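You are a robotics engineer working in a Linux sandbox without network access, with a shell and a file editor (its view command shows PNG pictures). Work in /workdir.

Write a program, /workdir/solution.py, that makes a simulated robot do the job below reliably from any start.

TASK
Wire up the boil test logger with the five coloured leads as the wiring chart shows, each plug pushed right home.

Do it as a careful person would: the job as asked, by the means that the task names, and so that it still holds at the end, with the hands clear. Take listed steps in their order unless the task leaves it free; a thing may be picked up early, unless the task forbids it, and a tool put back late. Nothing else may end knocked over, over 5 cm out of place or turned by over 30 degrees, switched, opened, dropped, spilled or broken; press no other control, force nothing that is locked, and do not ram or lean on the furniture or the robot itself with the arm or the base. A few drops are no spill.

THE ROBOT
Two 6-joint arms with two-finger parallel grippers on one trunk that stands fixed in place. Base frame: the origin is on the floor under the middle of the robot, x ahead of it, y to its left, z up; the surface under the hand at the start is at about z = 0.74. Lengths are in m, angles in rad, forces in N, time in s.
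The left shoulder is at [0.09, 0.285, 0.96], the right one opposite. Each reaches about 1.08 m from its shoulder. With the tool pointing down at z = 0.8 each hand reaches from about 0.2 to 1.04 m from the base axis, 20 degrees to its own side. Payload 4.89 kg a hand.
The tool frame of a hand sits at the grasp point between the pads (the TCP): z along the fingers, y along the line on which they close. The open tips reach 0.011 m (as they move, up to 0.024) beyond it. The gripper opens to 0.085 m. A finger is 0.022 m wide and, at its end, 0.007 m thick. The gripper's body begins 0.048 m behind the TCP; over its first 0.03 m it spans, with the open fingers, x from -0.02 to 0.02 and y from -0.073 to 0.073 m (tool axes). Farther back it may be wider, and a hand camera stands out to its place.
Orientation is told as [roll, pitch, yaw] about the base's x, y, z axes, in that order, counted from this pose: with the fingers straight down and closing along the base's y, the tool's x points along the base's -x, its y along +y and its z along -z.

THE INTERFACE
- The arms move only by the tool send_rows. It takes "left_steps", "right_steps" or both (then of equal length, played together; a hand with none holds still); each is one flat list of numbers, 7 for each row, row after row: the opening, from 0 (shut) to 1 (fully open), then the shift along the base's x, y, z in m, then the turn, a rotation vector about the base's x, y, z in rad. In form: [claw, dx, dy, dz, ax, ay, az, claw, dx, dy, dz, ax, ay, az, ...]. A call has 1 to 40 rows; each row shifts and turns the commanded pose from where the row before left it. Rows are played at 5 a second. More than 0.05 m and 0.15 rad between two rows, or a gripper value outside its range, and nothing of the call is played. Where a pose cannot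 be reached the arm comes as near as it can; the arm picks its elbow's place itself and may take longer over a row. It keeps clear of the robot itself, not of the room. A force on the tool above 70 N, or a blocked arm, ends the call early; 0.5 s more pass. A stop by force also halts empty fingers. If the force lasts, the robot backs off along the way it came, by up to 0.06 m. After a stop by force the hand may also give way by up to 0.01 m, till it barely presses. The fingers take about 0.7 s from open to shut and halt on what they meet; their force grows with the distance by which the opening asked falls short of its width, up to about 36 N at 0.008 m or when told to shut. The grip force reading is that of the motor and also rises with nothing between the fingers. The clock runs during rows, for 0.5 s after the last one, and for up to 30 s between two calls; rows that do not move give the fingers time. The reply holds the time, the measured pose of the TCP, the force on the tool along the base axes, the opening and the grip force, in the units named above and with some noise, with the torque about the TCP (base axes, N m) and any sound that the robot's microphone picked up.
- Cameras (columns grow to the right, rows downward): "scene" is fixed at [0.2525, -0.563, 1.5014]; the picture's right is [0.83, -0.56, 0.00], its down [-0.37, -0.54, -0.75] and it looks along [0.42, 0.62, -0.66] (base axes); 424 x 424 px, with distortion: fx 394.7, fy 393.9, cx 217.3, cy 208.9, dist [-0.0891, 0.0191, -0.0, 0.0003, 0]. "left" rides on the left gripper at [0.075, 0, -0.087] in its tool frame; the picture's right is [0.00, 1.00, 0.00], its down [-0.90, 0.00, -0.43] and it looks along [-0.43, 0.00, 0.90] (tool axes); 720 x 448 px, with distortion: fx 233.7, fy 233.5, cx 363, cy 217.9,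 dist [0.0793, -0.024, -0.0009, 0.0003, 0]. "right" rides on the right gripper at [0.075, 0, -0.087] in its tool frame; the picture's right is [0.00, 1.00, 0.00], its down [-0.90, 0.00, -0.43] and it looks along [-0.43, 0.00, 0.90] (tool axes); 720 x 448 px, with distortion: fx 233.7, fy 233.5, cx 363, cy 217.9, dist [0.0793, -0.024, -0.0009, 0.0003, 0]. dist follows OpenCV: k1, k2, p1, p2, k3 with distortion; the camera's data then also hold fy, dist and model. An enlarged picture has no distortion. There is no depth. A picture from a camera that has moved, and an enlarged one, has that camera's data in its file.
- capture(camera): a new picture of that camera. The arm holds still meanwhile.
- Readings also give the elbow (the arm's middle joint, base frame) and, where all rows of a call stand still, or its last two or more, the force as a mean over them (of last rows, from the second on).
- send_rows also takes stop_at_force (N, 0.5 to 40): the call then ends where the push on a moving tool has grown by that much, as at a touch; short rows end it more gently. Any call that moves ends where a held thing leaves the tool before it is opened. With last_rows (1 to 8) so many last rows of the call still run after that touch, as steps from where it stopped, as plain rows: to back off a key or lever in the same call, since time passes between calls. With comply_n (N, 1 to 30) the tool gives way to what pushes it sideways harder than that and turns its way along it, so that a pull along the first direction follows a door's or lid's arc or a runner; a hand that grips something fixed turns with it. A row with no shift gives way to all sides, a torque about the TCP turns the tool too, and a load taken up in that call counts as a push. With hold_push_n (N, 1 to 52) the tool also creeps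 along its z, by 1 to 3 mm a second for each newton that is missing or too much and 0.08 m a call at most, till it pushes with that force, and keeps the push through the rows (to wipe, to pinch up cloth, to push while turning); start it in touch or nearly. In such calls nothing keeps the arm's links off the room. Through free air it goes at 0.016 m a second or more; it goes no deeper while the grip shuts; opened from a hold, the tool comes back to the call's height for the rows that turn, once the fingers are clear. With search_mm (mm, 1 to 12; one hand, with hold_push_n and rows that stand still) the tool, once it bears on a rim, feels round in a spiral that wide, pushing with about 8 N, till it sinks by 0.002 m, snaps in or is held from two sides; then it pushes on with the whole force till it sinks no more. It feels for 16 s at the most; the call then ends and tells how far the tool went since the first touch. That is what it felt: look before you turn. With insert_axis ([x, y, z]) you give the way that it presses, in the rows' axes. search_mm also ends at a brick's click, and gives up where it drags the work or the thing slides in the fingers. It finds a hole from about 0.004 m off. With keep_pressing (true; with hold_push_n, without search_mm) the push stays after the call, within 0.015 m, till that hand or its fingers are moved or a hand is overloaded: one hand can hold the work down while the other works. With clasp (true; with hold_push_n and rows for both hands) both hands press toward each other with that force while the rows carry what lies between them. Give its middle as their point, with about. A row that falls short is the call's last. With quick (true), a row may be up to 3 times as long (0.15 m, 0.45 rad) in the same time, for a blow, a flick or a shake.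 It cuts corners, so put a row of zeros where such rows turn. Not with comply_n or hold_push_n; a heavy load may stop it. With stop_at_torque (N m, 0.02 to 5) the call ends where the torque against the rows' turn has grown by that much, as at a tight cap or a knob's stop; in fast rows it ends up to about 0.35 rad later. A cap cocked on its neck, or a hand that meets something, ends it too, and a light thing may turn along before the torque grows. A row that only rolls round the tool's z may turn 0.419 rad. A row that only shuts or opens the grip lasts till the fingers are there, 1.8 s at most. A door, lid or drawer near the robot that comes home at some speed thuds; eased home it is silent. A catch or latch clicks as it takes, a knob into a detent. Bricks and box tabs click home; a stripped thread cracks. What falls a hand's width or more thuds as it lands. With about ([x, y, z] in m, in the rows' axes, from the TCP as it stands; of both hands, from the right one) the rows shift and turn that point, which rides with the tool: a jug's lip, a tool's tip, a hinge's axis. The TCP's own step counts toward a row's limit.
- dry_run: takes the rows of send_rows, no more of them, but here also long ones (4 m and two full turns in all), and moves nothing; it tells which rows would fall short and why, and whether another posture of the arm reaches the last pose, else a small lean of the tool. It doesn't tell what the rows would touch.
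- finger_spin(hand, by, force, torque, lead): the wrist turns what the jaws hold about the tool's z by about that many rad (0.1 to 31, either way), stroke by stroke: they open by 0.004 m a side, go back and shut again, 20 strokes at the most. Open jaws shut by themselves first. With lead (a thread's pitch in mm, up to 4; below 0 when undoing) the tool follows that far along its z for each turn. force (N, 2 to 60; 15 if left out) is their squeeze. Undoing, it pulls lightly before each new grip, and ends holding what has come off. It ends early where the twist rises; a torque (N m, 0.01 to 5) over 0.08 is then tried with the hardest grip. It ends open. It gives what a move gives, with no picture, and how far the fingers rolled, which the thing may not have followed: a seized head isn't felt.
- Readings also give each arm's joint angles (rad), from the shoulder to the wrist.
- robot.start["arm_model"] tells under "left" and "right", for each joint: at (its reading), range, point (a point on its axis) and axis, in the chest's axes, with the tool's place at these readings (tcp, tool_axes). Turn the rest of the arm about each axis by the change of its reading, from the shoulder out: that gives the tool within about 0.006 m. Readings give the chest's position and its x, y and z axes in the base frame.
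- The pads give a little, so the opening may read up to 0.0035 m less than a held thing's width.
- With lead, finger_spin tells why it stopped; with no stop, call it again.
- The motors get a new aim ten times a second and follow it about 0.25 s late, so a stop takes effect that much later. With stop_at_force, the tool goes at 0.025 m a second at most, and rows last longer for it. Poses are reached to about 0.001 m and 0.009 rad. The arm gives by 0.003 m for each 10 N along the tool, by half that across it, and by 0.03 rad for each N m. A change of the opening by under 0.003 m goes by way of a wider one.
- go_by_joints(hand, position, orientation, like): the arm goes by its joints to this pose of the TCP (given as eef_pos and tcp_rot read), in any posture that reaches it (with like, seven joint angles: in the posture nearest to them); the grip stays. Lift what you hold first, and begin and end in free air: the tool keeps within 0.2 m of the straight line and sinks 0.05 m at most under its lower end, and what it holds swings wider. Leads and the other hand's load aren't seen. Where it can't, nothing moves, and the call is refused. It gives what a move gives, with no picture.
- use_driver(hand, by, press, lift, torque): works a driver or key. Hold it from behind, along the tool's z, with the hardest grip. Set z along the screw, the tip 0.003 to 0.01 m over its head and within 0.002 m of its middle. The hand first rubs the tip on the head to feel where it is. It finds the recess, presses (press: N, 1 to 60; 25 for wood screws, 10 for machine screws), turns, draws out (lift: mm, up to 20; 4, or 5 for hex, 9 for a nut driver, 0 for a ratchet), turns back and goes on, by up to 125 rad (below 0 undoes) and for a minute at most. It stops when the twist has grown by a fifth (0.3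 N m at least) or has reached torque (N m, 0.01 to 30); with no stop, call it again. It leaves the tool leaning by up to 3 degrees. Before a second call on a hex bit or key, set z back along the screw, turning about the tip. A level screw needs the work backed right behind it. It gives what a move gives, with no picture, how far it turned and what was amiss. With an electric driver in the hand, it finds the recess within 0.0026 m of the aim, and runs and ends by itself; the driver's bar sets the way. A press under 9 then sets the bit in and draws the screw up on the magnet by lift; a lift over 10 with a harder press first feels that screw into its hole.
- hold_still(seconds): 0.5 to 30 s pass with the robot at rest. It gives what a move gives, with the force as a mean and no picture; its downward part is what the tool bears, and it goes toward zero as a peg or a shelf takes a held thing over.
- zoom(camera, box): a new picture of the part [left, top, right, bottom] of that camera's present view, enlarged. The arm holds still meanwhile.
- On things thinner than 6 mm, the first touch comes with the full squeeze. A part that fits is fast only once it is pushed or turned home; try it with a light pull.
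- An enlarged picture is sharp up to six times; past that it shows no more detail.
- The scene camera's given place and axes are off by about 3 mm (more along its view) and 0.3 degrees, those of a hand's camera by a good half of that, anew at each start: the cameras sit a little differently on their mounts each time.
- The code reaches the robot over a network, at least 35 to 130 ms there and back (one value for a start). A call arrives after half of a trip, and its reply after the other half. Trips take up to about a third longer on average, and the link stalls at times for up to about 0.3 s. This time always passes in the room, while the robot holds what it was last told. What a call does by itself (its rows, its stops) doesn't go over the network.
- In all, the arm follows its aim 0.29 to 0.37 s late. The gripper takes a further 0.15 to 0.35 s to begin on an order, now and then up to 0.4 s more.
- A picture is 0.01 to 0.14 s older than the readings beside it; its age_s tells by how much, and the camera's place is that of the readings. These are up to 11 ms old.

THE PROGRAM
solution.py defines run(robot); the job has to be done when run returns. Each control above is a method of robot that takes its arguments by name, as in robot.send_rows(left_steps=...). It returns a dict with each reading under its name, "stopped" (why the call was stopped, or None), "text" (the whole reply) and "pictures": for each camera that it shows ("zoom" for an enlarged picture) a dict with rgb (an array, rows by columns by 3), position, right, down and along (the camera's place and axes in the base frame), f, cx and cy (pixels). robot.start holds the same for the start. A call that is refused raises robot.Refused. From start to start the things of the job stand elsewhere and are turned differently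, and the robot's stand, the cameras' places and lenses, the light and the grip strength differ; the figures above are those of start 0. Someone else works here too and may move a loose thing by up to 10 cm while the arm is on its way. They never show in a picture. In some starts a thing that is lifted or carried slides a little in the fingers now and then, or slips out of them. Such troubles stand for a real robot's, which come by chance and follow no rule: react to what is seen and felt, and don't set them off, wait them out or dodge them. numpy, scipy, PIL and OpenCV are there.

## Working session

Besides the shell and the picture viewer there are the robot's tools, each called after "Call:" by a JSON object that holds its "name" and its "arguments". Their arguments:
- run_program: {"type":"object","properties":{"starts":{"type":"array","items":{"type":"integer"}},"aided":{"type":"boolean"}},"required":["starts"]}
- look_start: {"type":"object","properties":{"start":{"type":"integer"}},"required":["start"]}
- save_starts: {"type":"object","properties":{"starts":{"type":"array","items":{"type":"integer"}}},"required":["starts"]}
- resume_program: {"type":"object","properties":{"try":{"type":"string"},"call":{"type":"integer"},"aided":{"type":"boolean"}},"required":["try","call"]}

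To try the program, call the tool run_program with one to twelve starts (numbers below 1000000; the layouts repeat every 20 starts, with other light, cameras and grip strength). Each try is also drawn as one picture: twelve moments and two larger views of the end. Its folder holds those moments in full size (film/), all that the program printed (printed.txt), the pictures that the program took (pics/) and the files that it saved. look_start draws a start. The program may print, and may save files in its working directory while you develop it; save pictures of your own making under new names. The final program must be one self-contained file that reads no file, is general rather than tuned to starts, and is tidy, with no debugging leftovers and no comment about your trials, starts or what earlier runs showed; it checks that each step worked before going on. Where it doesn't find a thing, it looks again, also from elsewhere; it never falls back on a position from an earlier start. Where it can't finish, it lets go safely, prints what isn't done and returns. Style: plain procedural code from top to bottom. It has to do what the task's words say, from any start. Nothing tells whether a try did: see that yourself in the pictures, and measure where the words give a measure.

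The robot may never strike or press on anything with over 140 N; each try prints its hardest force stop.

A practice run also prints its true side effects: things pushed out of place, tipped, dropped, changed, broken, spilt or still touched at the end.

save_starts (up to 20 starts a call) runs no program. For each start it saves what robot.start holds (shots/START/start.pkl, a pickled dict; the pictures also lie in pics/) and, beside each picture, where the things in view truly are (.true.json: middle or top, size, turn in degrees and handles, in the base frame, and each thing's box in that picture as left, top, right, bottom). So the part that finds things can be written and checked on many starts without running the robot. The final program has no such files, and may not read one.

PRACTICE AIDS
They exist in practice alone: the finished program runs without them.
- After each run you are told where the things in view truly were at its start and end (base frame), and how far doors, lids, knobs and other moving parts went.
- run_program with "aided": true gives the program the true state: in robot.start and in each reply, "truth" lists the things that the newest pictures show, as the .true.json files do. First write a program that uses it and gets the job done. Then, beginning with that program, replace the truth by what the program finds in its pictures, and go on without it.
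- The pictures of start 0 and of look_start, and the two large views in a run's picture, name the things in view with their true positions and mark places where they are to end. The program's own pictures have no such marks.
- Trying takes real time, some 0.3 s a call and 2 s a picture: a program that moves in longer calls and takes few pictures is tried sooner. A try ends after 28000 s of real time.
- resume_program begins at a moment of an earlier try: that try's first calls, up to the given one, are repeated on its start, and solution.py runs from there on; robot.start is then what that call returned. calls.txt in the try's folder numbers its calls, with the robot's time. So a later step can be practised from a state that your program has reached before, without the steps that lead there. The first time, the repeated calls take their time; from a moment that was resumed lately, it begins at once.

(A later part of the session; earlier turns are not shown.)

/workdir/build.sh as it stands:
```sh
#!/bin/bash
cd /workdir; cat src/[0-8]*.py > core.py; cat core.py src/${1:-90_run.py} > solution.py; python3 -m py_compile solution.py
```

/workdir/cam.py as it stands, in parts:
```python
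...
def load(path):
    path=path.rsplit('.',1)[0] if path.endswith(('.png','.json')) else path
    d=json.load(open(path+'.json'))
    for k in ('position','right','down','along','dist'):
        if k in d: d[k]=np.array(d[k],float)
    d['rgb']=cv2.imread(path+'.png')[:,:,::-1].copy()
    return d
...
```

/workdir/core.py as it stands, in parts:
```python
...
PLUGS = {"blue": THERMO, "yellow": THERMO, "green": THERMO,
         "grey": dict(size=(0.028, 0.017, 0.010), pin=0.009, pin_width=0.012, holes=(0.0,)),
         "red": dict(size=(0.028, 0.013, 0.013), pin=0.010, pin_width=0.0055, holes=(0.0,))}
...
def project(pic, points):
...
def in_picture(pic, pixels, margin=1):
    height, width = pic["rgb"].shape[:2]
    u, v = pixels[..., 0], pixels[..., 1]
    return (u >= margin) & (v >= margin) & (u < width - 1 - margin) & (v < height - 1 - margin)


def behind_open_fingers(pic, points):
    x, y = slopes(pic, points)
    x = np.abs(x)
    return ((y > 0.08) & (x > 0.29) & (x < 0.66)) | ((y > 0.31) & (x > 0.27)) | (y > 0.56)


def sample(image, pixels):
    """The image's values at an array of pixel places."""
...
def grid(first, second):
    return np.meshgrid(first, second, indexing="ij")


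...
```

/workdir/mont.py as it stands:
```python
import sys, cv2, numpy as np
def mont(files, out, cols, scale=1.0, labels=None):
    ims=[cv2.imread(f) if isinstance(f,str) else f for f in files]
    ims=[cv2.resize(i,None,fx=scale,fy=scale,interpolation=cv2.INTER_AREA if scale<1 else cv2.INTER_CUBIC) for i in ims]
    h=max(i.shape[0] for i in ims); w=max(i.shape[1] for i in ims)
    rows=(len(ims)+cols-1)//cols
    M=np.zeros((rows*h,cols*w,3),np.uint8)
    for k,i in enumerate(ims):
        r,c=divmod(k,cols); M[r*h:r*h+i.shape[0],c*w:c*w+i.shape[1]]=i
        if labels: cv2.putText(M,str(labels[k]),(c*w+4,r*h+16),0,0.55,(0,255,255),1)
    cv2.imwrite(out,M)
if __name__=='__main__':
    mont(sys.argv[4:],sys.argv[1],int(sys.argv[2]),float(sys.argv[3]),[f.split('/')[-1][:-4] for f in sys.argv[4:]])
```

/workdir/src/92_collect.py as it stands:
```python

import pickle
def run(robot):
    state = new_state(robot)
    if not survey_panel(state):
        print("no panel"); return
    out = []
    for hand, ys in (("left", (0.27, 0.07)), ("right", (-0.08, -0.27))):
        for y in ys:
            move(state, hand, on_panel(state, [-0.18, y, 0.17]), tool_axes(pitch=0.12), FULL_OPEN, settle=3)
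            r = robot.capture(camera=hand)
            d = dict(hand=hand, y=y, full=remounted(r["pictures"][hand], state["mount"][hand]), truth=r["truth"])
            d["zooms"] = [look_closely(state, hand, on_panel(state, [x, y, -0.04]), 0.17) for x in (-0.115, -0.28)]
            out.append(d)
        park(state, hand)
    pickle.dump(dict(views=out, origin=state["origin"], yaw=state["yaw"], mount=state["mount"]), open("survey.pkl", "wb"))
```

Call:
{"name": "run_program", "arguments": {"starts": [30,31,32,33,34,35,36,37,38,39], "aided": true}}

```text
start 30: the program ran to its end; ended at 58 s after 41 calls; force stops 0; side effects: none; picture: runs/009_start30/film.png
truly, at the start (base frame, m): green lead middle [0.631, 0.253, 0.743]; green plug middle [0.716, 0.342, 0.746], turned -56.0 degrees; green plug middle [0.748, 0.292, 0.746], turned -56.0 degrees; blue lead middle [0.586, 0.147, 0.744]; blue plug middle [0.702, 0.189, 0.746], turned -77.0 degrees; blue plug middle [0.707, 0.139, 0.746], turned -89.0 degrees; yellow lead middle [0.607, 0.067, 0.743]; yellow plug middle [0.73, 0.055, 0.746], turned -110.0 degrees; yellow plug middle [0.71, -0.002, 0.746], turned -110.0 degrees; grey lead middle [0.58, -0.058, 0.742]; grey plug middle [0.701, -0.057, 0.745], turned -104.0 degrees; grey plug middle [0.687, -0.115, 0.745], turned -104.0 degrees; red lead middle [0.62, -0.223, 0.743]; red plug middle [0.734, -0.181, 0.746], turned -84.0 degrees; red plug middle [0.74, -0.241, 0.746], turned -84.0 degrees
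truly, at the end (base frame, m): green lead middle [0.631, 0.253, 0.743]; green plug middle [0.716, 0.342, 0.746], turned -56.0 degrees; green plug middle [0.748, 0.292, 0.746], turned -56.0 degrees; blue lead middle [0.586, 0.147, 0.744]; blue plug middle [0.702, 0.189, 0.746], turned -77.0 degrees; blue plug middle [0.707, 0.139, 0.746], turned -89.0 degrees; yellow lead middle [0.607, 0.067, 0.743]; yellow plug middle [0.73, 0.055, 0.746], turned -110.0 degrees; yellow plug middle [0.71, -0.002, 0.746], turned -110.0 degrees; grey lead middle [0.58, -0.058, 0.742]; grey plug middle [0.701, -0.057, 0.745], turned -104.0 degrees; grey plug middle [0.687, -0.115, 0.745], turned -104.0 degrees; red lead middle [0.62, -0.223, 0.743]; red plug middle [0.734, -0.181, 0.746], turned -84.0 degrees; red plug middle [0.74, -0.241, 0.746], turned -84.0 degrees
fit [0.84   0.0299 0.7807] -0.0006 [ 0.4 -0.8 -2.  -1.3  1.7  1.9] [ 2.1  3.   2.7 -0.1  0.3  2.7] [3, 4, 3, 4, 4, 3, 3, 3, 3, 3] 0.16

start 31: the program ran to its end; ended at 53 s after 41 calls; force stops 0; side effects: none; picture: runs/009_start31/film.png
truly, at the start (base frame, m): green lead middle [0.495, 0.231, 0.743]; green plug middle [0.58, 0.321, 0.746], turned -58.0 degrees; green plug middle [0.612, 0.27, 0.746], turned -58.0 degrees; blue lead middle [0.577, 0.253, 0.747]; blue plug middle [0.7, 0.246, 0.746], turned -112.0 degrees; blue plug middle [0.678, 0.191, 0.746], turned -112.0 degrees; yellow lead middle [0.55, 0.081, 0.743]; yellow plug middle [0.665, 0.124, 0.746], turned -83.0 degrees; yellow plug middle [0.672, 0.065, 0.746], turned -83.0 degrees; grey lead middle [0.611, -0.025, 0.742]; grey plug middle [0.728, -0.056, 0.745], turned -119.0 degrees; grey plug middle [0.699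, -0.108, 0.745], turned -119.0 degrees; red lead middle [0.579, -0.25, 0.743]; red plug middle [0.682, -0.186, 0.746], turned -72.0 degrees; red plug middle [0.7, -0.243, 0.746], turned -72.0 degrees
truly, at the end (base frame, m): green lead middle [0.495, 0.231, 0.743]; green plug middle [0.58, 0.321, 0.746], turned -58.0 degrees; green plug middle [0.612, 0.27, 0.746], turned -58.0 degrees; blue lead middle [0.577, 0.253, 0.747]; blue plug middle [0.7, 0.246, 0.746], turned -112.0 degrees; blue plug middle [0.678, 0.191, 0.746], turned -112.0 degrees; yellow lead middle [0.55, 0.081, 0.743]; yellow plug middle [0.665, 0.124, 0.746], turned -83.0 degrees; yellow plug middle [0.672, 0.065, 0.746], turned -83.0 degrees; grey lead middle [0.611, -0.025, 0.742]; grey plug middle [0.728, -0.056, 0.745], turned -119.0 degrees; grey plug middle [0.699, -0.108, 0.745], turned -119.0 degrees; red lead middle [0.579, -0.25, 0.743]; red plug middle [0.682, -0.186, 0.746], turned -72.0 degrees; red plug middle [0.7, -0.243, 0.746], turned -72.0 degrees
fit [0.7888 0.0309 0.7801] 0.0007 [ 2.3 -0.2  2.4  2.8 -0.5  1. ] [-0.9  2.6 -2.2 -3.4 -0.   1.5] [3, 4, 3, 4, 4, 3, 4, 3, 3, 3] 0.26

start 32: the program ran to its end; ended at 55 s after 41 calls; force stops 0; side effects: none; picture: runs/009_start32/film.png
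truly, at the start (base frame, m): green lead middle [0.609, 0.321, 0.743]; green plug middle [0.72, 0.375, 0.746], turned -78.0 degrees; green plug middle [0.732, 0.316, 0.746], turned -78.0 degrees; blue lead middle [0.579, 0.165, 0.743]; blue plug middle [0.677, 0.24, 0.746], turned -67.0 degrees; blue plug middle [0.701, 0.185, 0.746], turned -67.0 degrees; yellow lead middle [0.54, 0.018, 0.743]; yellow plug middle [0.653, 0.068, 0.746], turned -80.0 degrees; yellow plug middle [0.663, 0.009, 0.746], turned -80.0 degrees; grey lead middle [0.611, -0.102, 0.742]; grey plug middle [0.707, -0.064, 0.745], turned -59.0 degrees; grey plug middle [0.737, -0.116, 0.745], turned -59.0 degrees; red lead middle [0.476, -0.137, 0.743]; red plug middle [0.597, -0.134, 0.746], turned -103.0 degrees; red plug middle [0.583, -0.192, 0.746], turned -103.0 degrees
truly, at the end (base frame, m): green lead middle [0.609, 0.321, 0.743]; green plug middle [0.72, 0.375, 0.746], turned -78.0 degrees; green plug middle [0.732, 0.316, 0.746], turned -78.0 degrees; blue lead middle [0.579, 0.165, 0.743]; blue plug middle [0.677, 0.24, 0.746], turned -67.0 degrees; blue plug middle [0.701, 0.185, 0.746], turned -67.0 degrees; yellow lead middle [0.54, 0.018, 0.743]; yellow plug middle [0.653, 0.068, 0.746], turned -80.0 degrees; yellow plug middle [0.663, 0.009, 0.746], turned -80.0 degrees; grey lead middle [0.611, -0.102, 0.742]; grey plug middle [0.707, -0.064, 0.745], turned -59.0 degrees; grey plug middle [0.737, -0.116, 0.745], turned -59.0 degrees; red lead middle [0.476, -0.137, 0.743]; red plug middle [0.597, -0.134, 0.746], turned -103.0 degrees; red plug middle [0.583, -0.192, 0.746], turned -103.0 degrees
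fit [0.7899 0.0811 0.7806] 0.0 [ 0.3  0.2  1.7 -2.1  5.1 -0.2] [ 2.8  2.3 -0.6  1.2  4.6  1.1] [3, 4, 3, 4, 4, 3, 4, 3, 3, 3] 0.27

start 33: the program ran to its end; ended at 55 s after 41 calls; force stops 0; side effects: none; picture: runs/009_start33/film.png
truly, at the start (base frame, m): green lead middle [0.575, 0.303, 0.743]; green plug middle [0.676, 0.374, 0.746], turned -69.0 degrees; green plug middle [0.698, 0.317, 0.746], turned -69.0 degrees; blue lead middle [0.54, 0.165, 0.743]; blue plug middle [0.625, 0.255, 0.746], turned -57.0 degrees; blue plug middle [0.657, 0.205, 0.747], turned -57.0 degrees; yellow lead middle [0.608, 0.136, 0.743]; yellow plug middle [0.73, 0.155, 0.746], turned -95.0 degrees; yellow plug middle [0.725, 0.096, 0.746], turned -96.0 degrees; grey lead middle [0.583, 0.019, 0.742]; grey plug middle [0.703, 0.007, 0.745], turned -110.0 degrees; grey plug middle [0.683, -0.05, 0.745], turned -110.0 degrees; red lead middle [0.589, -0.286, 0.743]; red plug middle [0.673, -0.199, 0.746], turned -58.0 degrees; red plug middle [0.705, -0.25, 0.746], turned -58.0 degrees
truly, at the end (base frame, m): green lead middle [0.575, 0.303, 0.743]; green plug middle [0.676, 0.374, 0.746], turned -69.0 degrees; green plug middle [0.698, 0.317, 0.746], turned -69.0 degrees; blue lead middle [0.54, 0.165, 0.743]; blue plug middle [0.625, 0.255, 0.746], turned -57.0 degrees; blue plug middle [0.657, 0.205, 0.747], turned -57.0 degrees; yellow lead middle [0.608, 0.136, 0.743]; yellow plug middle [0.73, 0.155, 0.746], turned -95.0 degrees; yellow plug middle [0.725, 0.096, 0.746], turned -96.0 degrees; grey lead middle [0.583, 0.019, 0.742]; grey plug middle [0.703, 0.007, 0.745], turned -110.0 degrees; grey plug middle [0.683, -0.05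, 0.745], turned -110.0 degrees; red lead middle [0.589, -0.286, 0.743]; red plug middle [0.673, -0.199, 0.746], turned -58.0 degrees; red plug middle [0.705, -0.25, 0.746], turned -58.0 degrees
fit [0.7903 0.081  0.7801] -0.0 [ 1.   1.6 -0.7  0.5 -1.3  2.9] [ 0.2  0.9  1.9 -2.1  1.8  0.1] [3, 4, 3, 4, 4, 3, 4, 3, 3, 3] 0.17

start 34: the program ran to its end; ended at 55 s after 41 calls; force stops 0; side effects: none; picture: runs/009_start34/film.png
truly, at the start (base frame, m): green lead middle [0.598, 0.319, 0.743]; green plug middle [0.71, 0.369, 0.746], turned -80.0 degrees; green plug middle [0.721, 0.31, 0.746], turned -80.0 degrees; blue lead middle [0.557, 0.088, 0.743]; blue plug middle [0.633, 0.185, 0.746], turned -52.0 degrees; blue plug middle [0.67, 0.138, 0.746], turned -52.0 degrees; yellow lead middle [0.566, -0.022, 0.743]; yellow plug middle [0.68, 0.027, 0.746], turned -81.0 degrees; yellow plug middle [0.69, -0.032, 0.746], turned -81.0 degrees; grey lead middle [0.615, -0.18, 0.742]; grey plug middle [0.704, -0.098, 0.745], turned -61.0 degrees; grey plug middle [0.732, -0.151, 0.745], turned -64.0 degrees; red lead middle [0.615, -0.242, 0.744]; red plug middle [0.736, -0.261, 0.746], turned -108.0 degrees; red plug middle [0.71, -0.314, 0.746], turned -111.0 degrees
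truly, at the end (base frame, m): green lead middle [0.598, 0.319, 0.743]; green plug middle [0.71, 0.369, 0.746], turned -80.0 degrees; green plug middle [0.721, 0.31, 0.746], turned -80.0 degrees; blue lead middle [0.557, 0.088, 0.743]; blue plug middle [0.633, 0.185, 0.746], turned -52.0 degrees; blue plug middle [0.67, 0.138, 0.746], turned -52.0 degrees; yellow lead middle [0.566, -0.022, 0.743]; yellow plug middle [0.68, 0.027, 0.746], turned -81.0 degrees; yellow plug middle [0.69, -0.032, 0.746], turned -81.0 degrees; grey lead middle [0.615, -0.18, 0.742]; grey plug middle [0.704, -0.098, 0.745], turned -61.0 degrees; grey plug middle [0.732, -0.151, 0.745], turned -64.0 degrees; red lead middle [0.615, -0.242, 0.744]; red plug middle [0.736, -0.261, 0.746], turned -108.0 degrees; red plug middle [0.71, -0.314, 0.746], turned -111.0 degrees
fit [0.7894 0.0295 0.7804] 0.0003 [-0.4  1.1  0.8 -3.1  1.4  0.3] [ 1.1  1.8 -2.3  1.3  3.2  2.8] [3, 4, 3, 4, 4, 3, 3, 3, 2, 3] 0.23

start 35: the program ran to its end; ended at 56 s after 41 calls; force stops 0; side effects: none; picture: runs/009_start35/film.png
truly, at the start (base frame, m): green lead middle [0.591, 0.308, 0.743]; green plug middle [0.666, 0.406, 0.746], turned -51.0 degrees; green plug middle [0.703, 0.359, 0.746], turned -51.0 degrees; blue lead middle [0.534, 0.173, 0.743]; blue plug middle [0.649, 0.23, 0.746], turned -75.0 degrees; blue plug middle [0.651, 0.174, 0.746], turned -76.0 degrees; yellow lead middle [0.6, 0.109, 0.744]; yellow plug middle [0.723, 0.121, 0.746], turned -98.0 degrees; yellow plug middle [0.714, 0.062, 0.746], turned -100.0 degrees; grey lead middle [0.554, -0.052, 0.742]; grey plug middle [0.657, 0.013, 0.745], turned -72.0 degrees; grey plug middle [0.675, -0.044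, 0.745], turned -72.0 degrees; red lead middle [0.507, -0.166, 0.743]; red plug middle [0.612, -0.105, 0.746], turned -74.0 degrees; red plug middle [0.628, -0.163, 0.746], turned -74.0 degrees
truly, at the end (base frame, m): green lead middle [0.591, 0.308, 0.743]; green plug middle [0.666, 0.406, 0.746], turned -51.0 degrees; green plug middle [0.703, 0.359, 0.746], turned -51.0 degrees; blue lead middle [0.534, 0.173, 0.743]; blue plug middle [0.649, 0.23, 0.746], turned -75.0 degrees; blue plug middle [0.651, 0.174, 0.746], turned -76.0 degrees; yellow lead middle [0.6, 0.109, 0.744]; yellow plug middle [0.723, 0.121, 0.746], turned -98.0 degrees; yellow plug middle [0.714, 0.062, 0.746], turned -100.0 degrees; grey lead middle [0.554, -0.052, 0.742]; grey plug middle [0.657, 0.013, 0.745], turned -72.0 degrees; grey plug middle [0.675, -0.044, 0.745], turned -72.0 degrees; red lead middle [0.507, -0.166, 0.743]; red plug middle [0.612, -0.105, 0.746], turned -74.0 degrees; red plug middle [0.628, -0.163, 0.746], turned -74.0 degrees
fit [0.7901 0.0797 0.7806] 0.0009 [ 0.5  0.2  0.7 -0.1  0.1 -1.6] [ 0.6  2.   1.  -1.1  2.8  4.5] [3, 4, 3, 4, 4, 3, 3, 3, 3, 3] 0.25

start 36: the program ran to its end; ended at 54 s after 41 calls; force stops 0; side effects: none; picture: runs/009_start36/film.png
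truly, at the start (base frame, m): green lead middle [0.585, 0.238, 0.743]; green plug middle [0.667, 0.331, 0.746], turned -55.0 degrees; green plug middle [0.701, 0.282, 0.746], turned -55.0 degrees; blue lead middle [0.525, 0.126, 0.743]; blue plug middle [0.631, 0.19, 0.746], turned -73.0 degrees; blue plug middle [0.649, 0.132, 0.746], turned -73.0 degrees; yellow lead middle [0.608, 0.053, 0.743]; yellow plug middle [0.731, 0.056, 0.746], turned -102.0 degrees; yellow plug middle [0.718, -0.002, 0.746], turned -102.0 degrees; grey lead middle [0.583, -0.106, 0.742]; grey plug middle [0.697, -0.065, 0.745], turned -84.0 degrees; grey plug middle [0.703, -0.124, 0.745], turned -84.0 degrees; red lead middle [0.562, -0.294, 0.743]; red plug middle [0.669, -0.237, 0.746], turned -77.0 degrees; red plug middle [0.683, -0.296, 0.746], turned -77.0 degrees
truly, at the end (base frame, m): green lead middle [0.585, 0.238, 0.743]; green plug middle [0.667, 0.331, 0.746], turned -55.0 degrees; green plug middle [0.701, 0.282, 0.746], turned -55.0 degrees; blue lead middle [0.525, 0.126, 0.743]; blue plug middle [0.631, 0.19, 0.746], turned -73.0 degrees; blue plug middle [0.649, 0.132, 0.746], turned -73.0 degrees; yellow lead middle [0.608, 0.053, 0.743]; yellow plug middle [0.731, 0.056, 0.746], turned -102.0 degrees; yellow plug middle [0.718, -0.002, 0.746], turned -102.0 degrees; grey lead middle [0.583, -0.106, 0.742]; grey plug middle [0.697, -0.065, 0.745], turned -84.0 degrees; grey plug middle [0.703, -0.124, 0.745], turned -84.0 degrees; red lead middle [0.562, -0.294, 0.743]; red plug middle [0.669, -0.237, 0.746], turned -77.0 degrees; red plug middle [0.683, -0.296, 0.746], turned -77.0 degrees
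fit [0.79   0.0296 0.7804] -0.0016 [-0.9 -0.8  0.1  0.2  0.5  2.8] [ 0.7  1.2 -3.7 -0.5 -1.9 -0.2] [3, 4, 3, 4, 4, 3, 3, 3, 3, 3] 0.23

start 37: the program ran to its end; ended at 55 s after 41 calls; force stops 0; side effects: none; picture: runs/009_start37/film.png
truly, at the start (base frame, m): green lead middle [0.526, 0.331, 0.743]; green plug middle [0.649, 0.332, 0.746], turned -103.0 degrees; green plug middle [0.635, 0.274, 0.746], turned -103.0 degrees; blue lead middle [0.5, 0.107, 0.743]; blue plug middle [0.608, 0.166, 0.746], turned -76.0 degrees; blue plug middle [0.623, 0.108, 0.746], turned -76.0 degrees; yellow lead middle [0.657, 0.11, 0.744]; yellow plug middle [0.747, 0.174, 0.746], turned -121.0 degrees; yellow plug middle [0.717, 0.123, 0.746], turned -121.0 degrees; grey lead middle [0.558, -0.041, 0.742]; grey plug middle [0.678, -0.056, 0.745], turned -112.0 degrees; grey plug middle [0.656, -0.112, 0.745], turned -112.0 degrees; red lead middle [0.468, -0.08, 0.743]; red plug middle [0.585, -0.11, 0.746], turned -119.0 degrees; red plug middle [0.557, -0.162, 0.746], turned -119.0 degrees
truly, at the end (base frame, m): green lead middle [0.526, 0.331, 0.743]; green plug middle [0.649, 0.332, 0.746], turned -103.0 degrees; green plug middle [0.635, 0.274, 0.746], turned -103.0 degrees; blue lead middle [0.5, 0.107, 0.743]; blue plug middle [0.608, 0.166, 0.746], turned -76.0 degrees; blue plug middle [0.623, 0.108, 0.746], turned -76.0 degrees; yellow lead middle [0.657, 0.11, 0.744]; yellow plug middle [0.747, 0.174, 0.746], turned -121.0 degrees; yellow plug middle [0.717, 0.123, 0.746], turned -121.0 degrees; grey lead middle [0.558, -0.041, 0.742]; grey plug middle [0.678, -0.056, 0.745], turned -112.0 degrees; grey plug middle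 [0.656, -0.112, 0.745], turned -112.0 degrees; red lead middle [0.468, -0.08, 0.743]; red plug middle [0.585, -0.11, 0.746], turned -119.0 degrees; red plug middle [0.557, -0.162, 0.746], turned -119.0 degrees
fit [0.7893 0.0302 0.7805] -0.0001 [-0.9 -1.3  4.6 -3.9 -1.2 -0.9] [ 0.3  2.6 -0.7 -2.   0.2  1.5] [3, 4, 3, 4, 4, 3, 4, 3, 3, 3] 0.21

start 38: the program ran to its end; ended at 60 s after 41 calls; force stops 0; side effects: none; picture: runs/009_start38/film.png
truly, at the start (base frame, m): green lead middle [0.724, 0.35, 0.743]; green plug middle [0.84, 0.391, 0.746], turned -85.0 degrees; green plug middle [0.846, 0.331, 0.746], turned -85.0 degrees; blue lead middle [0.708, 0.184, 0.743]; blue plug middle [0.813, 0.25, 0.746], turned -72.0 degrees; blue plug middle [0.831, 0.193, 0.746], turned -72.0 degrees; yellow lead middle [0.659, 0.019, 0.743]; yellow plug middle [0.776, 0.059, 0.746], turned -85.0 degrees; yellow plug middle [0.781, -0.001, 0.746], turned -85.0 degrees; grey lead middle [0.749, -0.117, 0.742]; grey plug middle [0.869, -0.132, 0.745], turned -112.0 degrees; grey plug middle [0.847, -0.188, 0.745], turned -112.0 degrees; red lead middle [0.739, -0.346, 0.743]; red plug middle [0.824, -0.259, 0.746], turned -59.0 degrees; red plug middle [0.855, -0.31, 0.746], turned -59.0 degrees
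truly, at the end (base frame, m): green lead middle [0.724, 0.35, 0.743]; green plug middle [0.84, 0.391, 0.746], turned -85.0 degrees; green plug middle [0.846, 0.331, 0.746], turned -85.0 degrees; blue lead middle [0.708, 0.184, 0.743]; blue plug middle [0.813, 0.25, 0.746], turned -72.0 degrees; blue plug middle [0.831, 0.193, 0.746], turned -72.0 degrees; yellow lead middle [0.659, 0.019, 0.743]; yellow plug middle [0.776, 0.059, 0.746], turned -85.0 degrees; yellow plug middle [0.781, -0.001, 0.746], turned -85.0 degrees; grey lead middle [0.749, -0.117, 0.742]; grey plug middle [0.869, -0.132, 0.745], turned -112.0 degrees; grey plug middle [0.847, -0.188, 0.745], turned -112.0 degrees; red lead middle [0.739, -0.346, 0.743]; red plug middle [0.824, -0.259, 0.746], turned -59.0 degrees; red plug middle [0.855, -0.31, 0.746], turned -59.0 degrees
fit [0.8905 0.0308 0.7805] 0.0002 [ 1.5  2.4  1.4 -1.2  0.8  0.1] [ 2.2  0.8  0.1 -0.3  2.2  0.1] [3, 4, 3, 4, 4, 3, 3, 3, 3, 3] 0.16

start 39: the program ran to its end; ended at 53 s after 41 calls; force stops 0; side effects: none; picture: runs/009_start39/film.png
truly, at the start (base frame, m): green lead middle [0.532, 0.394, 0.743]; green plug middle [0.655, 0.384, 0.746], turned -109.0 degrees; green plug middle [0.636, 0.327, 0.746], turned -109.0 degrees; blue lead middle [0.483, 0.177, 0.743]; blue plug middle [0.605, 0.159, 0.746], turned -112.0 degrees; blue plug middle [0.582, 0.104, 0.746], turned -112.0 degrees; yellow lead middle [0.539, 0.07, 0.743]; yellow plug middle [0.661, 0.095, 0.746], turned -78.0 degrees; yellow plug middle [0.656, 0.041, 0.746], turned -91.0 degrees; grey lead middle [0.5, -0.023, 0.742]; grey plug middle [0.617, -0.035, 0.745], turned -106.0 degrees; grey plug middle [0.602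, -0.091, 0.745], turned -112.0 degrees; red lead middle [0.512, -0.258, 0.743]; red plug middle [0.625, -0.214, 0.746], turned -83.0 degrees; red plug middle [0.632, -0.274, 0.746], turned -83.0 degrees; spool of solder middle [0.84, 0.5, 0.754], turned -138.0 degrees
truly, at the end (base frame, m): green lead middle [0.532, 0.394, 0.743]; green plug middle [0.655, 0.384, 0.746], turned -109.0 degrees; green plug middle [0.636, 0.327, 0.746], turned -109.0 degrees; blue lead middle [0.483, 0.177, 0.743]; blue plug middle [0.605, 0.159, 0.746], turned -112.0 degrees; blue plug middle [0.582, 0.104, 0.746], turned -112.0 degrees; yellow lead middle [0.539, 0.07, 0.743]; yellow plug middle [0.661, 0.095, 0.746], turned -78.0 degrees; yellow plug middle [0.656, 0.041, 0.746], turned -91.0 degrees; grey lead middle [0.5, -0.023, 0.742]; grey plug middle [0.617, -0.035, 0.745], turned -106.0 degrees; grey plug middle [0.602, -0.091, 0.745], turned -112.0 degrees; red lead middle [0.512, -0.258, 0.743]; red plug middle [0.625, -0.214, 0.746], turned -83.0 degrees; red plug middle [0.632, -0.274, 0.746], turned -83.0 degrees
fit [0.7392 0.0302 0.7802] -0.0002 [ 1.3 -1.6 -0.9 -0.2 -3.8  0.7] [-0.3  1.1 -0.8 -5.4  3.1 -2. ] [3, 4, 3, 4, 4, 3, 4, 3, 3, 3] 0.14
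```

```bash
cd /workdir; mkdir -p data; for s in $(seq 20 39); do cp runs/00[89]_start$s/survey.pkl data/survey$s.pkl; done; cat > t5.py <<'E'
from core import *
import pickle
from mont import mont
def mosaic(d,res=0.0007):
    X,Y=grid(0.02-np.arange(0,0.42,res),0.45-np.arange(0,0.88,res))
    P=d['origin']+np.stack([X,Y,0*X-0.037],-1)
    out=np.zeros(X.shape+(3,),np.uint8); best=np.full(X.shape,9.)
    for v in d['views']:
        for p in v['zooms']:
            px=project(p,P); ok=in_picture(p,px)&~behind_open_fingers(p,P)
            c=np.linalg.norm(P-p['position'],axis=-1)
            m=ok&(c<best); best[m]=c[m]; im=sample(p['rgb'],px); im=np.clip(im*(110/np.median(p['rgb'])),0,255)
            out[m]=im[m]
    return out[:,:,::-1]
if __name__=='__main__':
  for name,ss in (('a',range(20,30)),('b',range(30,40))):
    mont([mosaic(pickle.load(open(f'data/survey{s}.pkl','rb')),0.00095) for s in ss],f'v/{name}.png',2,1,list(ss))
E
python3 t5.py
```

```text
(no output)
```

View /workdir/v/a.png

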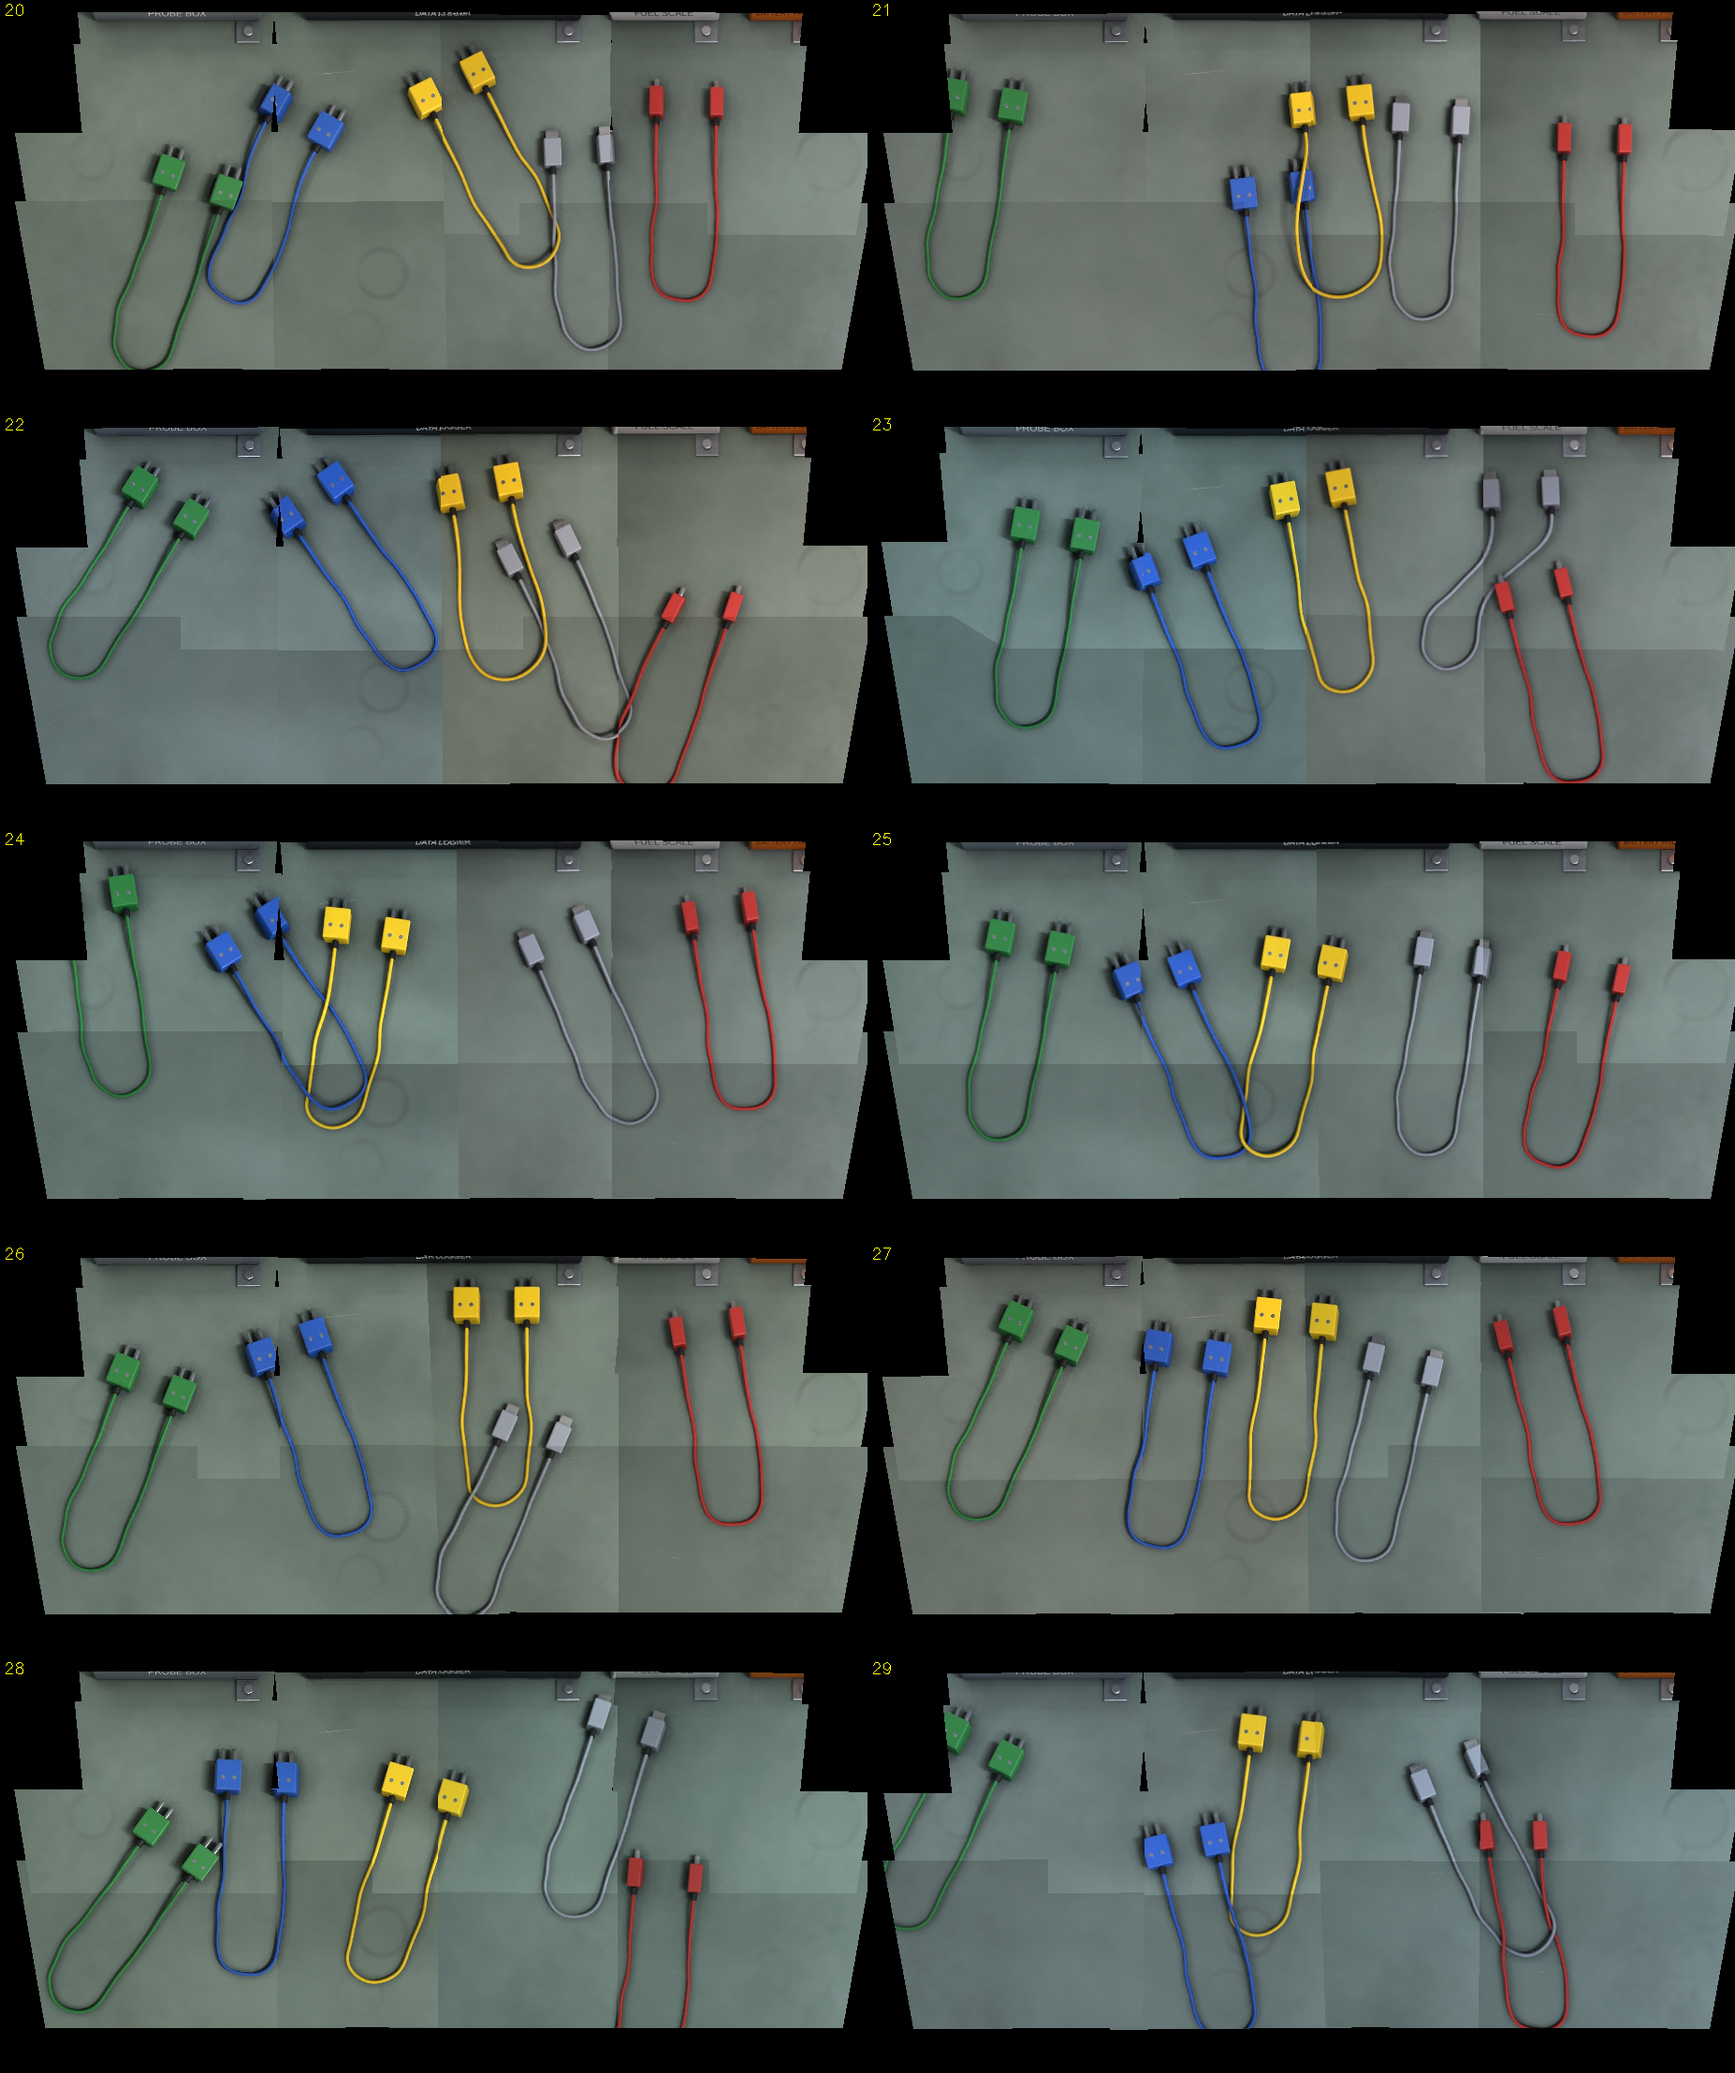

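View /workdir/v/b.png

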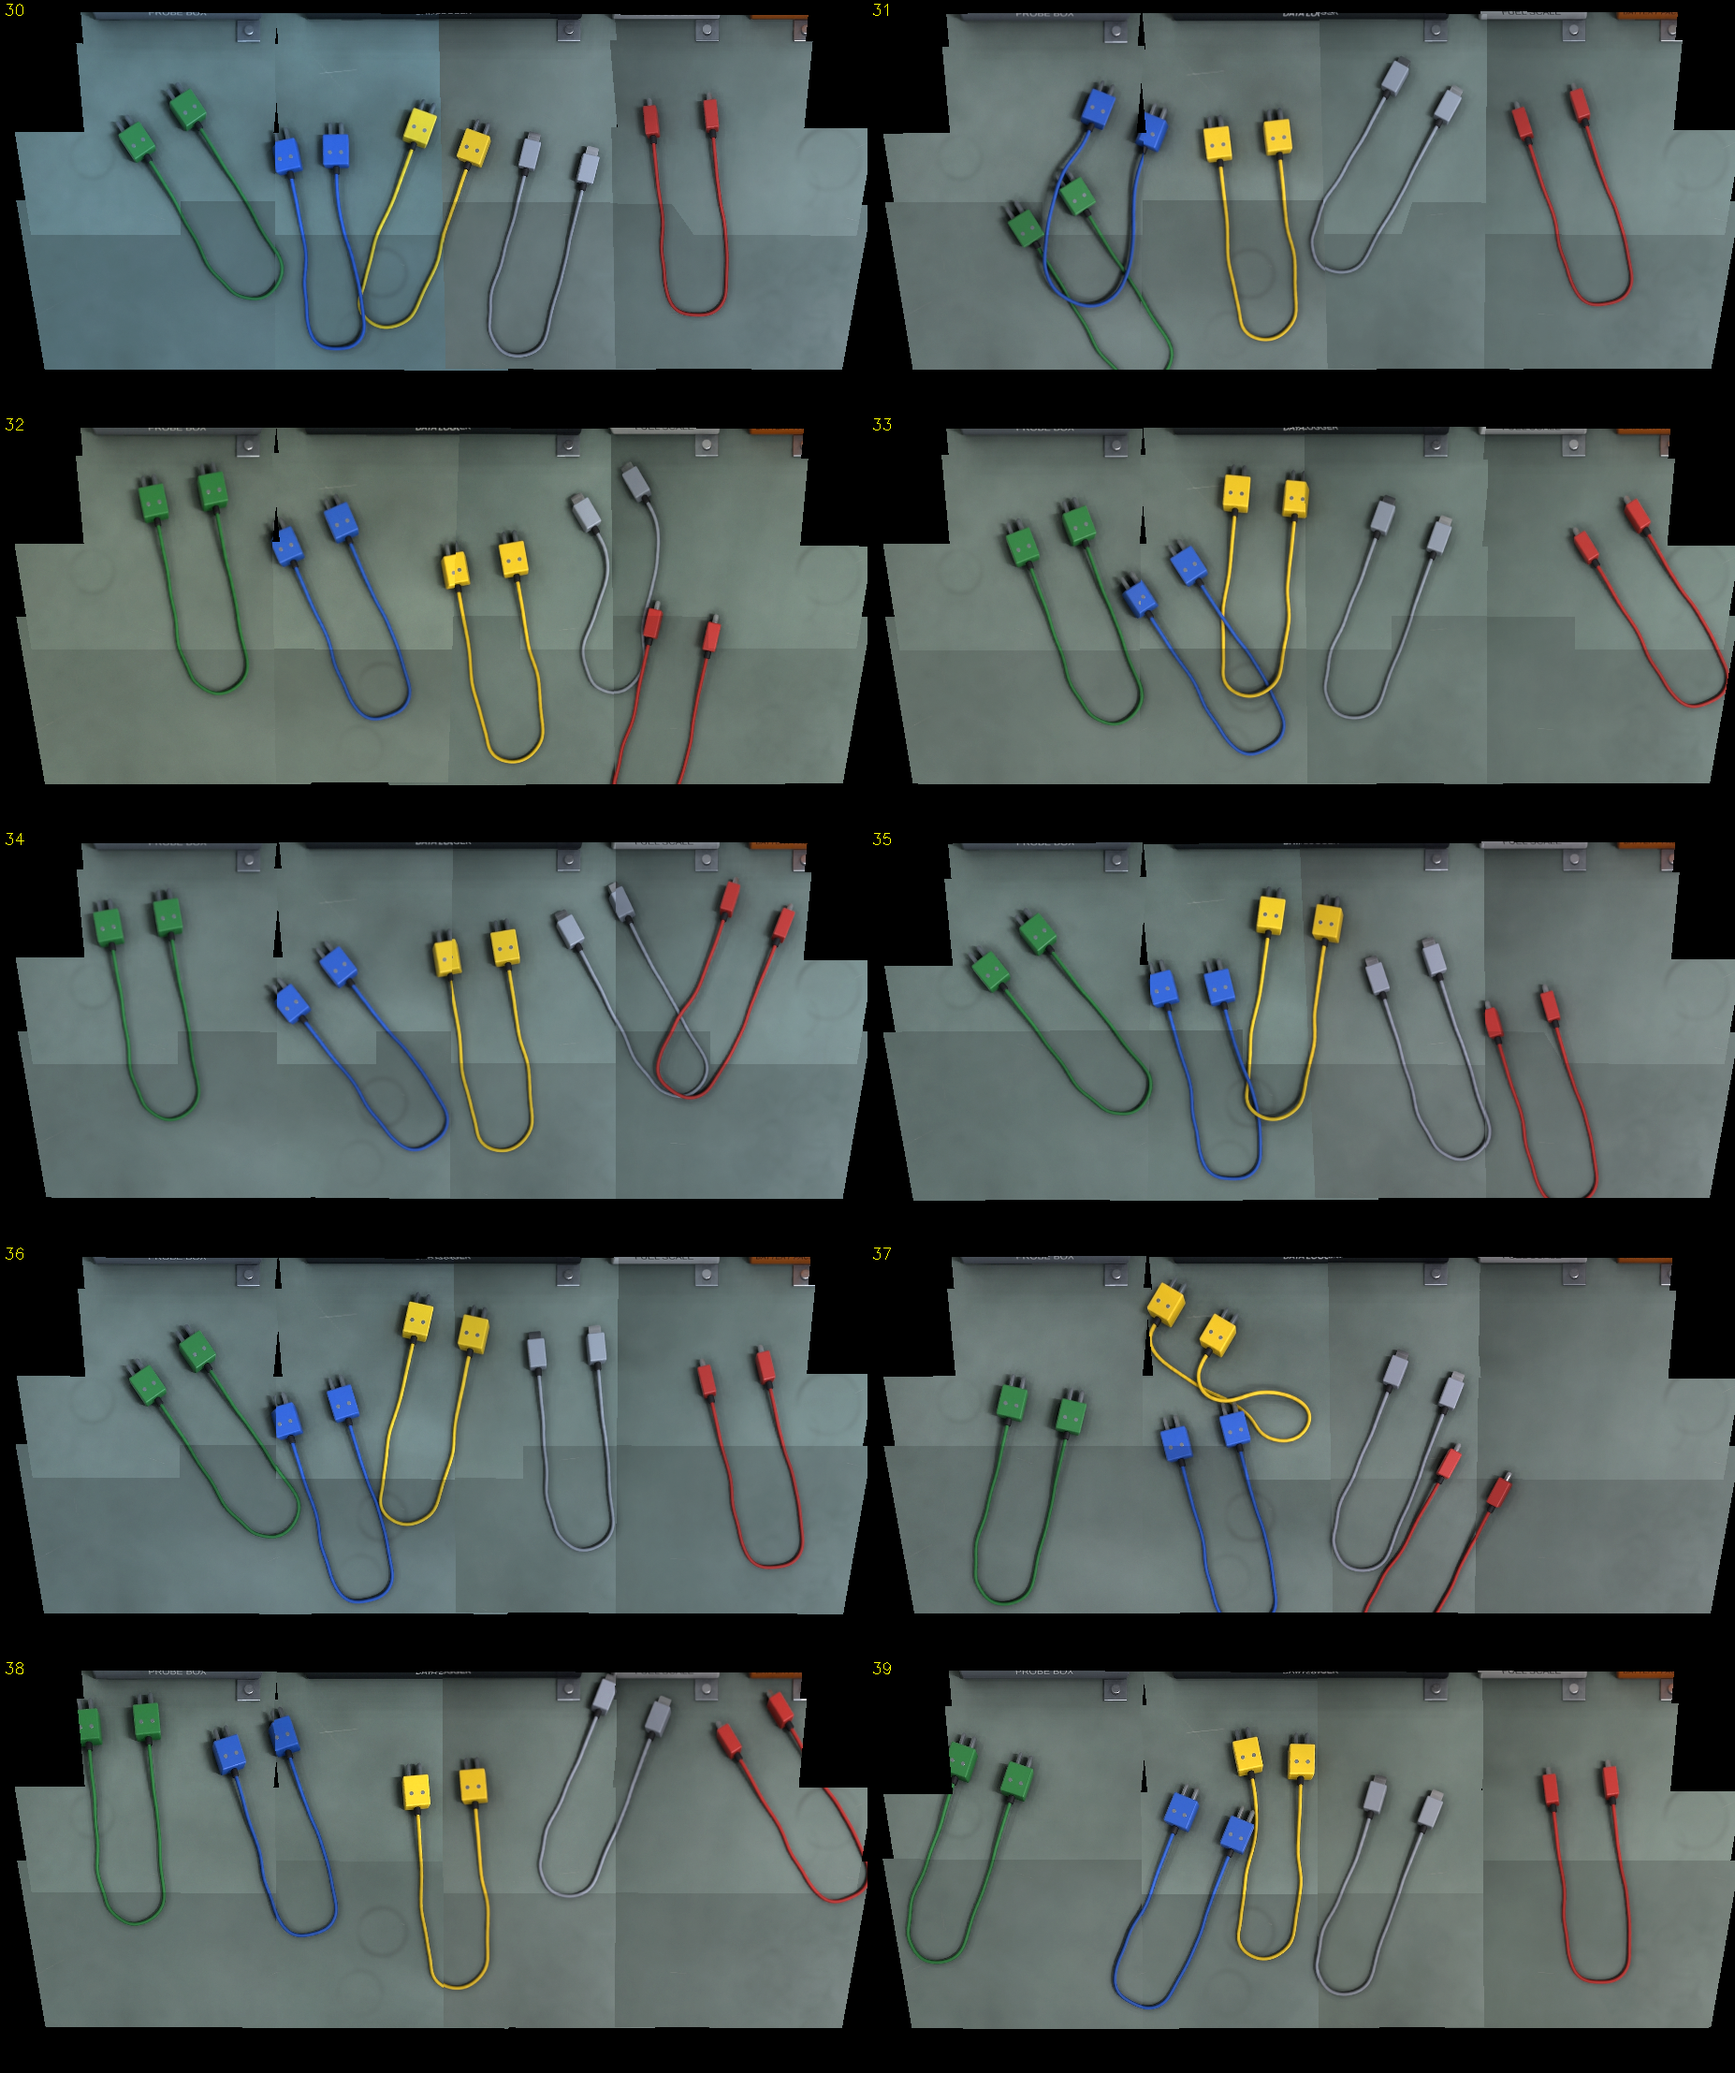

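```bash
cd /workdir
cat > t6.py <<'E'
from core import *
import pickle
rows=[]
for s in range(20,40):
    d=pickle.load(open(f'data/survey{s}.pkl','rb'))
    for v in d['views']:
        p=v['zooms'][0]; L=np.log(cv2.GaussianBlur(p['rgb'].astype(np.float32),(0,0),1)+3)
        C=np.stack([L[...,0]-L[...,1],L[...,2]-L[...,1],L[...,1]],-1)
        b=np.median(C.reshape(-1,3),0)
        X,Y=grid(np.arange(-0.2,-0.03,0.002),v['y']+np.arange(-0.12,0.12,0.002)); P=d['origin']+np.stack([X,Y,0*X-0.04],-1)
        ok=in_picture(p,project(p,P))&~behind_open_fingers(p,P); t=sample(C,project(p,P))[ok]-b
        rows.append(('bench10',np.percentile(t,10,0))); rows.append(('bench90',np.percentile(t,88,0))); rows.append(('b',b))
        T=v['truth']['things'] if isinstance(v['truth'],dict) else v['truth']
        for t in T:
            if 'plug' not in t['name']: continue
            h=np.radians(t['yaw']+90); e=np.array([np.cos(h),np.sin(h),0]); k=PLUGS[t['name'].split()[0]]
            c=np.array(t['centre'])-(k['pin']-0.008)/2*e
            for nm,q in ((t['name'],c+0.006*e+[0,0,k['size'][2]/2]),('boot',c-(k['size'][0]/2+0.005)*e+[0,0,0.002]),('pin '+t['name'][:4],c+(k['size'][0]/2+0.006)*e+[0,0,0.002]+k['holes'][0]*np.array([-e[1],e[0],0]))):
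                px=project(p,q)
                if in_picture(p,px,20) and not behind_open_fingers(p,q): rows.append((nm,sample(C,px[None])[0]-b))
for nm in sorted({r[0] for r in rows}):
    a=np.array([r[1] for r in rows if r[0]==nm]); print(nm.ljust(12),len(a),*np.round(np.percentile(a,[3,50,97],axis=0).T,2))
E
./build.sh 92_collect.py; python3 t6.py
```

```text
b            80 [-0.19 -0.12 -0.06] [-0.09 -0.03  0.02] [4.21 4.5  4.76]
bench10      80 [-0.22 -0.01 -0.01] [-0.1  -0.02 -0.01] [-0.33 -0.23 -0.14]
bench90      80 [0.01 0.01 0.06] [0.   0.01 0.02] [0.07 0.13 0.19]
blue plug    53 [-0.51 -0.45 -0.33] [0.66 0.72 0.74] [-0.26 -0.14 -0.09]
boot         250 [0.06 0.11 0.39] [-0.13  0.09  0.14] [-1.17 -0.92 -0.7 ]
green plug   39 [-0.74 -0.68 -0.58] [-0.57 -0.53 -0.47] [0.06 0.11 0.16]
grey plug    47 [0.06 0.07 0.08] [0.12 0.13 0.14] [0.07 0.28 0.37]
pin blue     50 [0.03 0.06 0.07] [0.06 0.08 0.11] [-0.61 -0.21  0.1 ]
pin gree     39 [-0.01  0.06  0.07] [0.06 0.09 0.1 ] [-0.42 -0.22  0.32]
pin grey     44 [0.08 0.1  0.12] [0.05 0.06 0.09] [-0.57 -0.03  0.27]
pin red      45 [0.07 0.11 0.27] [-0.01  0.05  0.07] [-0.26 -0.04  0.21]
pin yell     55 [0.04 0.06 0.1 ] [0.   0.08 0.1 ] [-0.63 -0.35 -0.1 ]
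red plug     45 [1.06 1.21 1.26] [-0.04 -0.02  0.03] [-0.74 -0.62 -0.33]
yellow plug  55 [0.28 0.29 0.31] [-1.52 -1.41 -1.24] [0.38 0.52 0.62]
```

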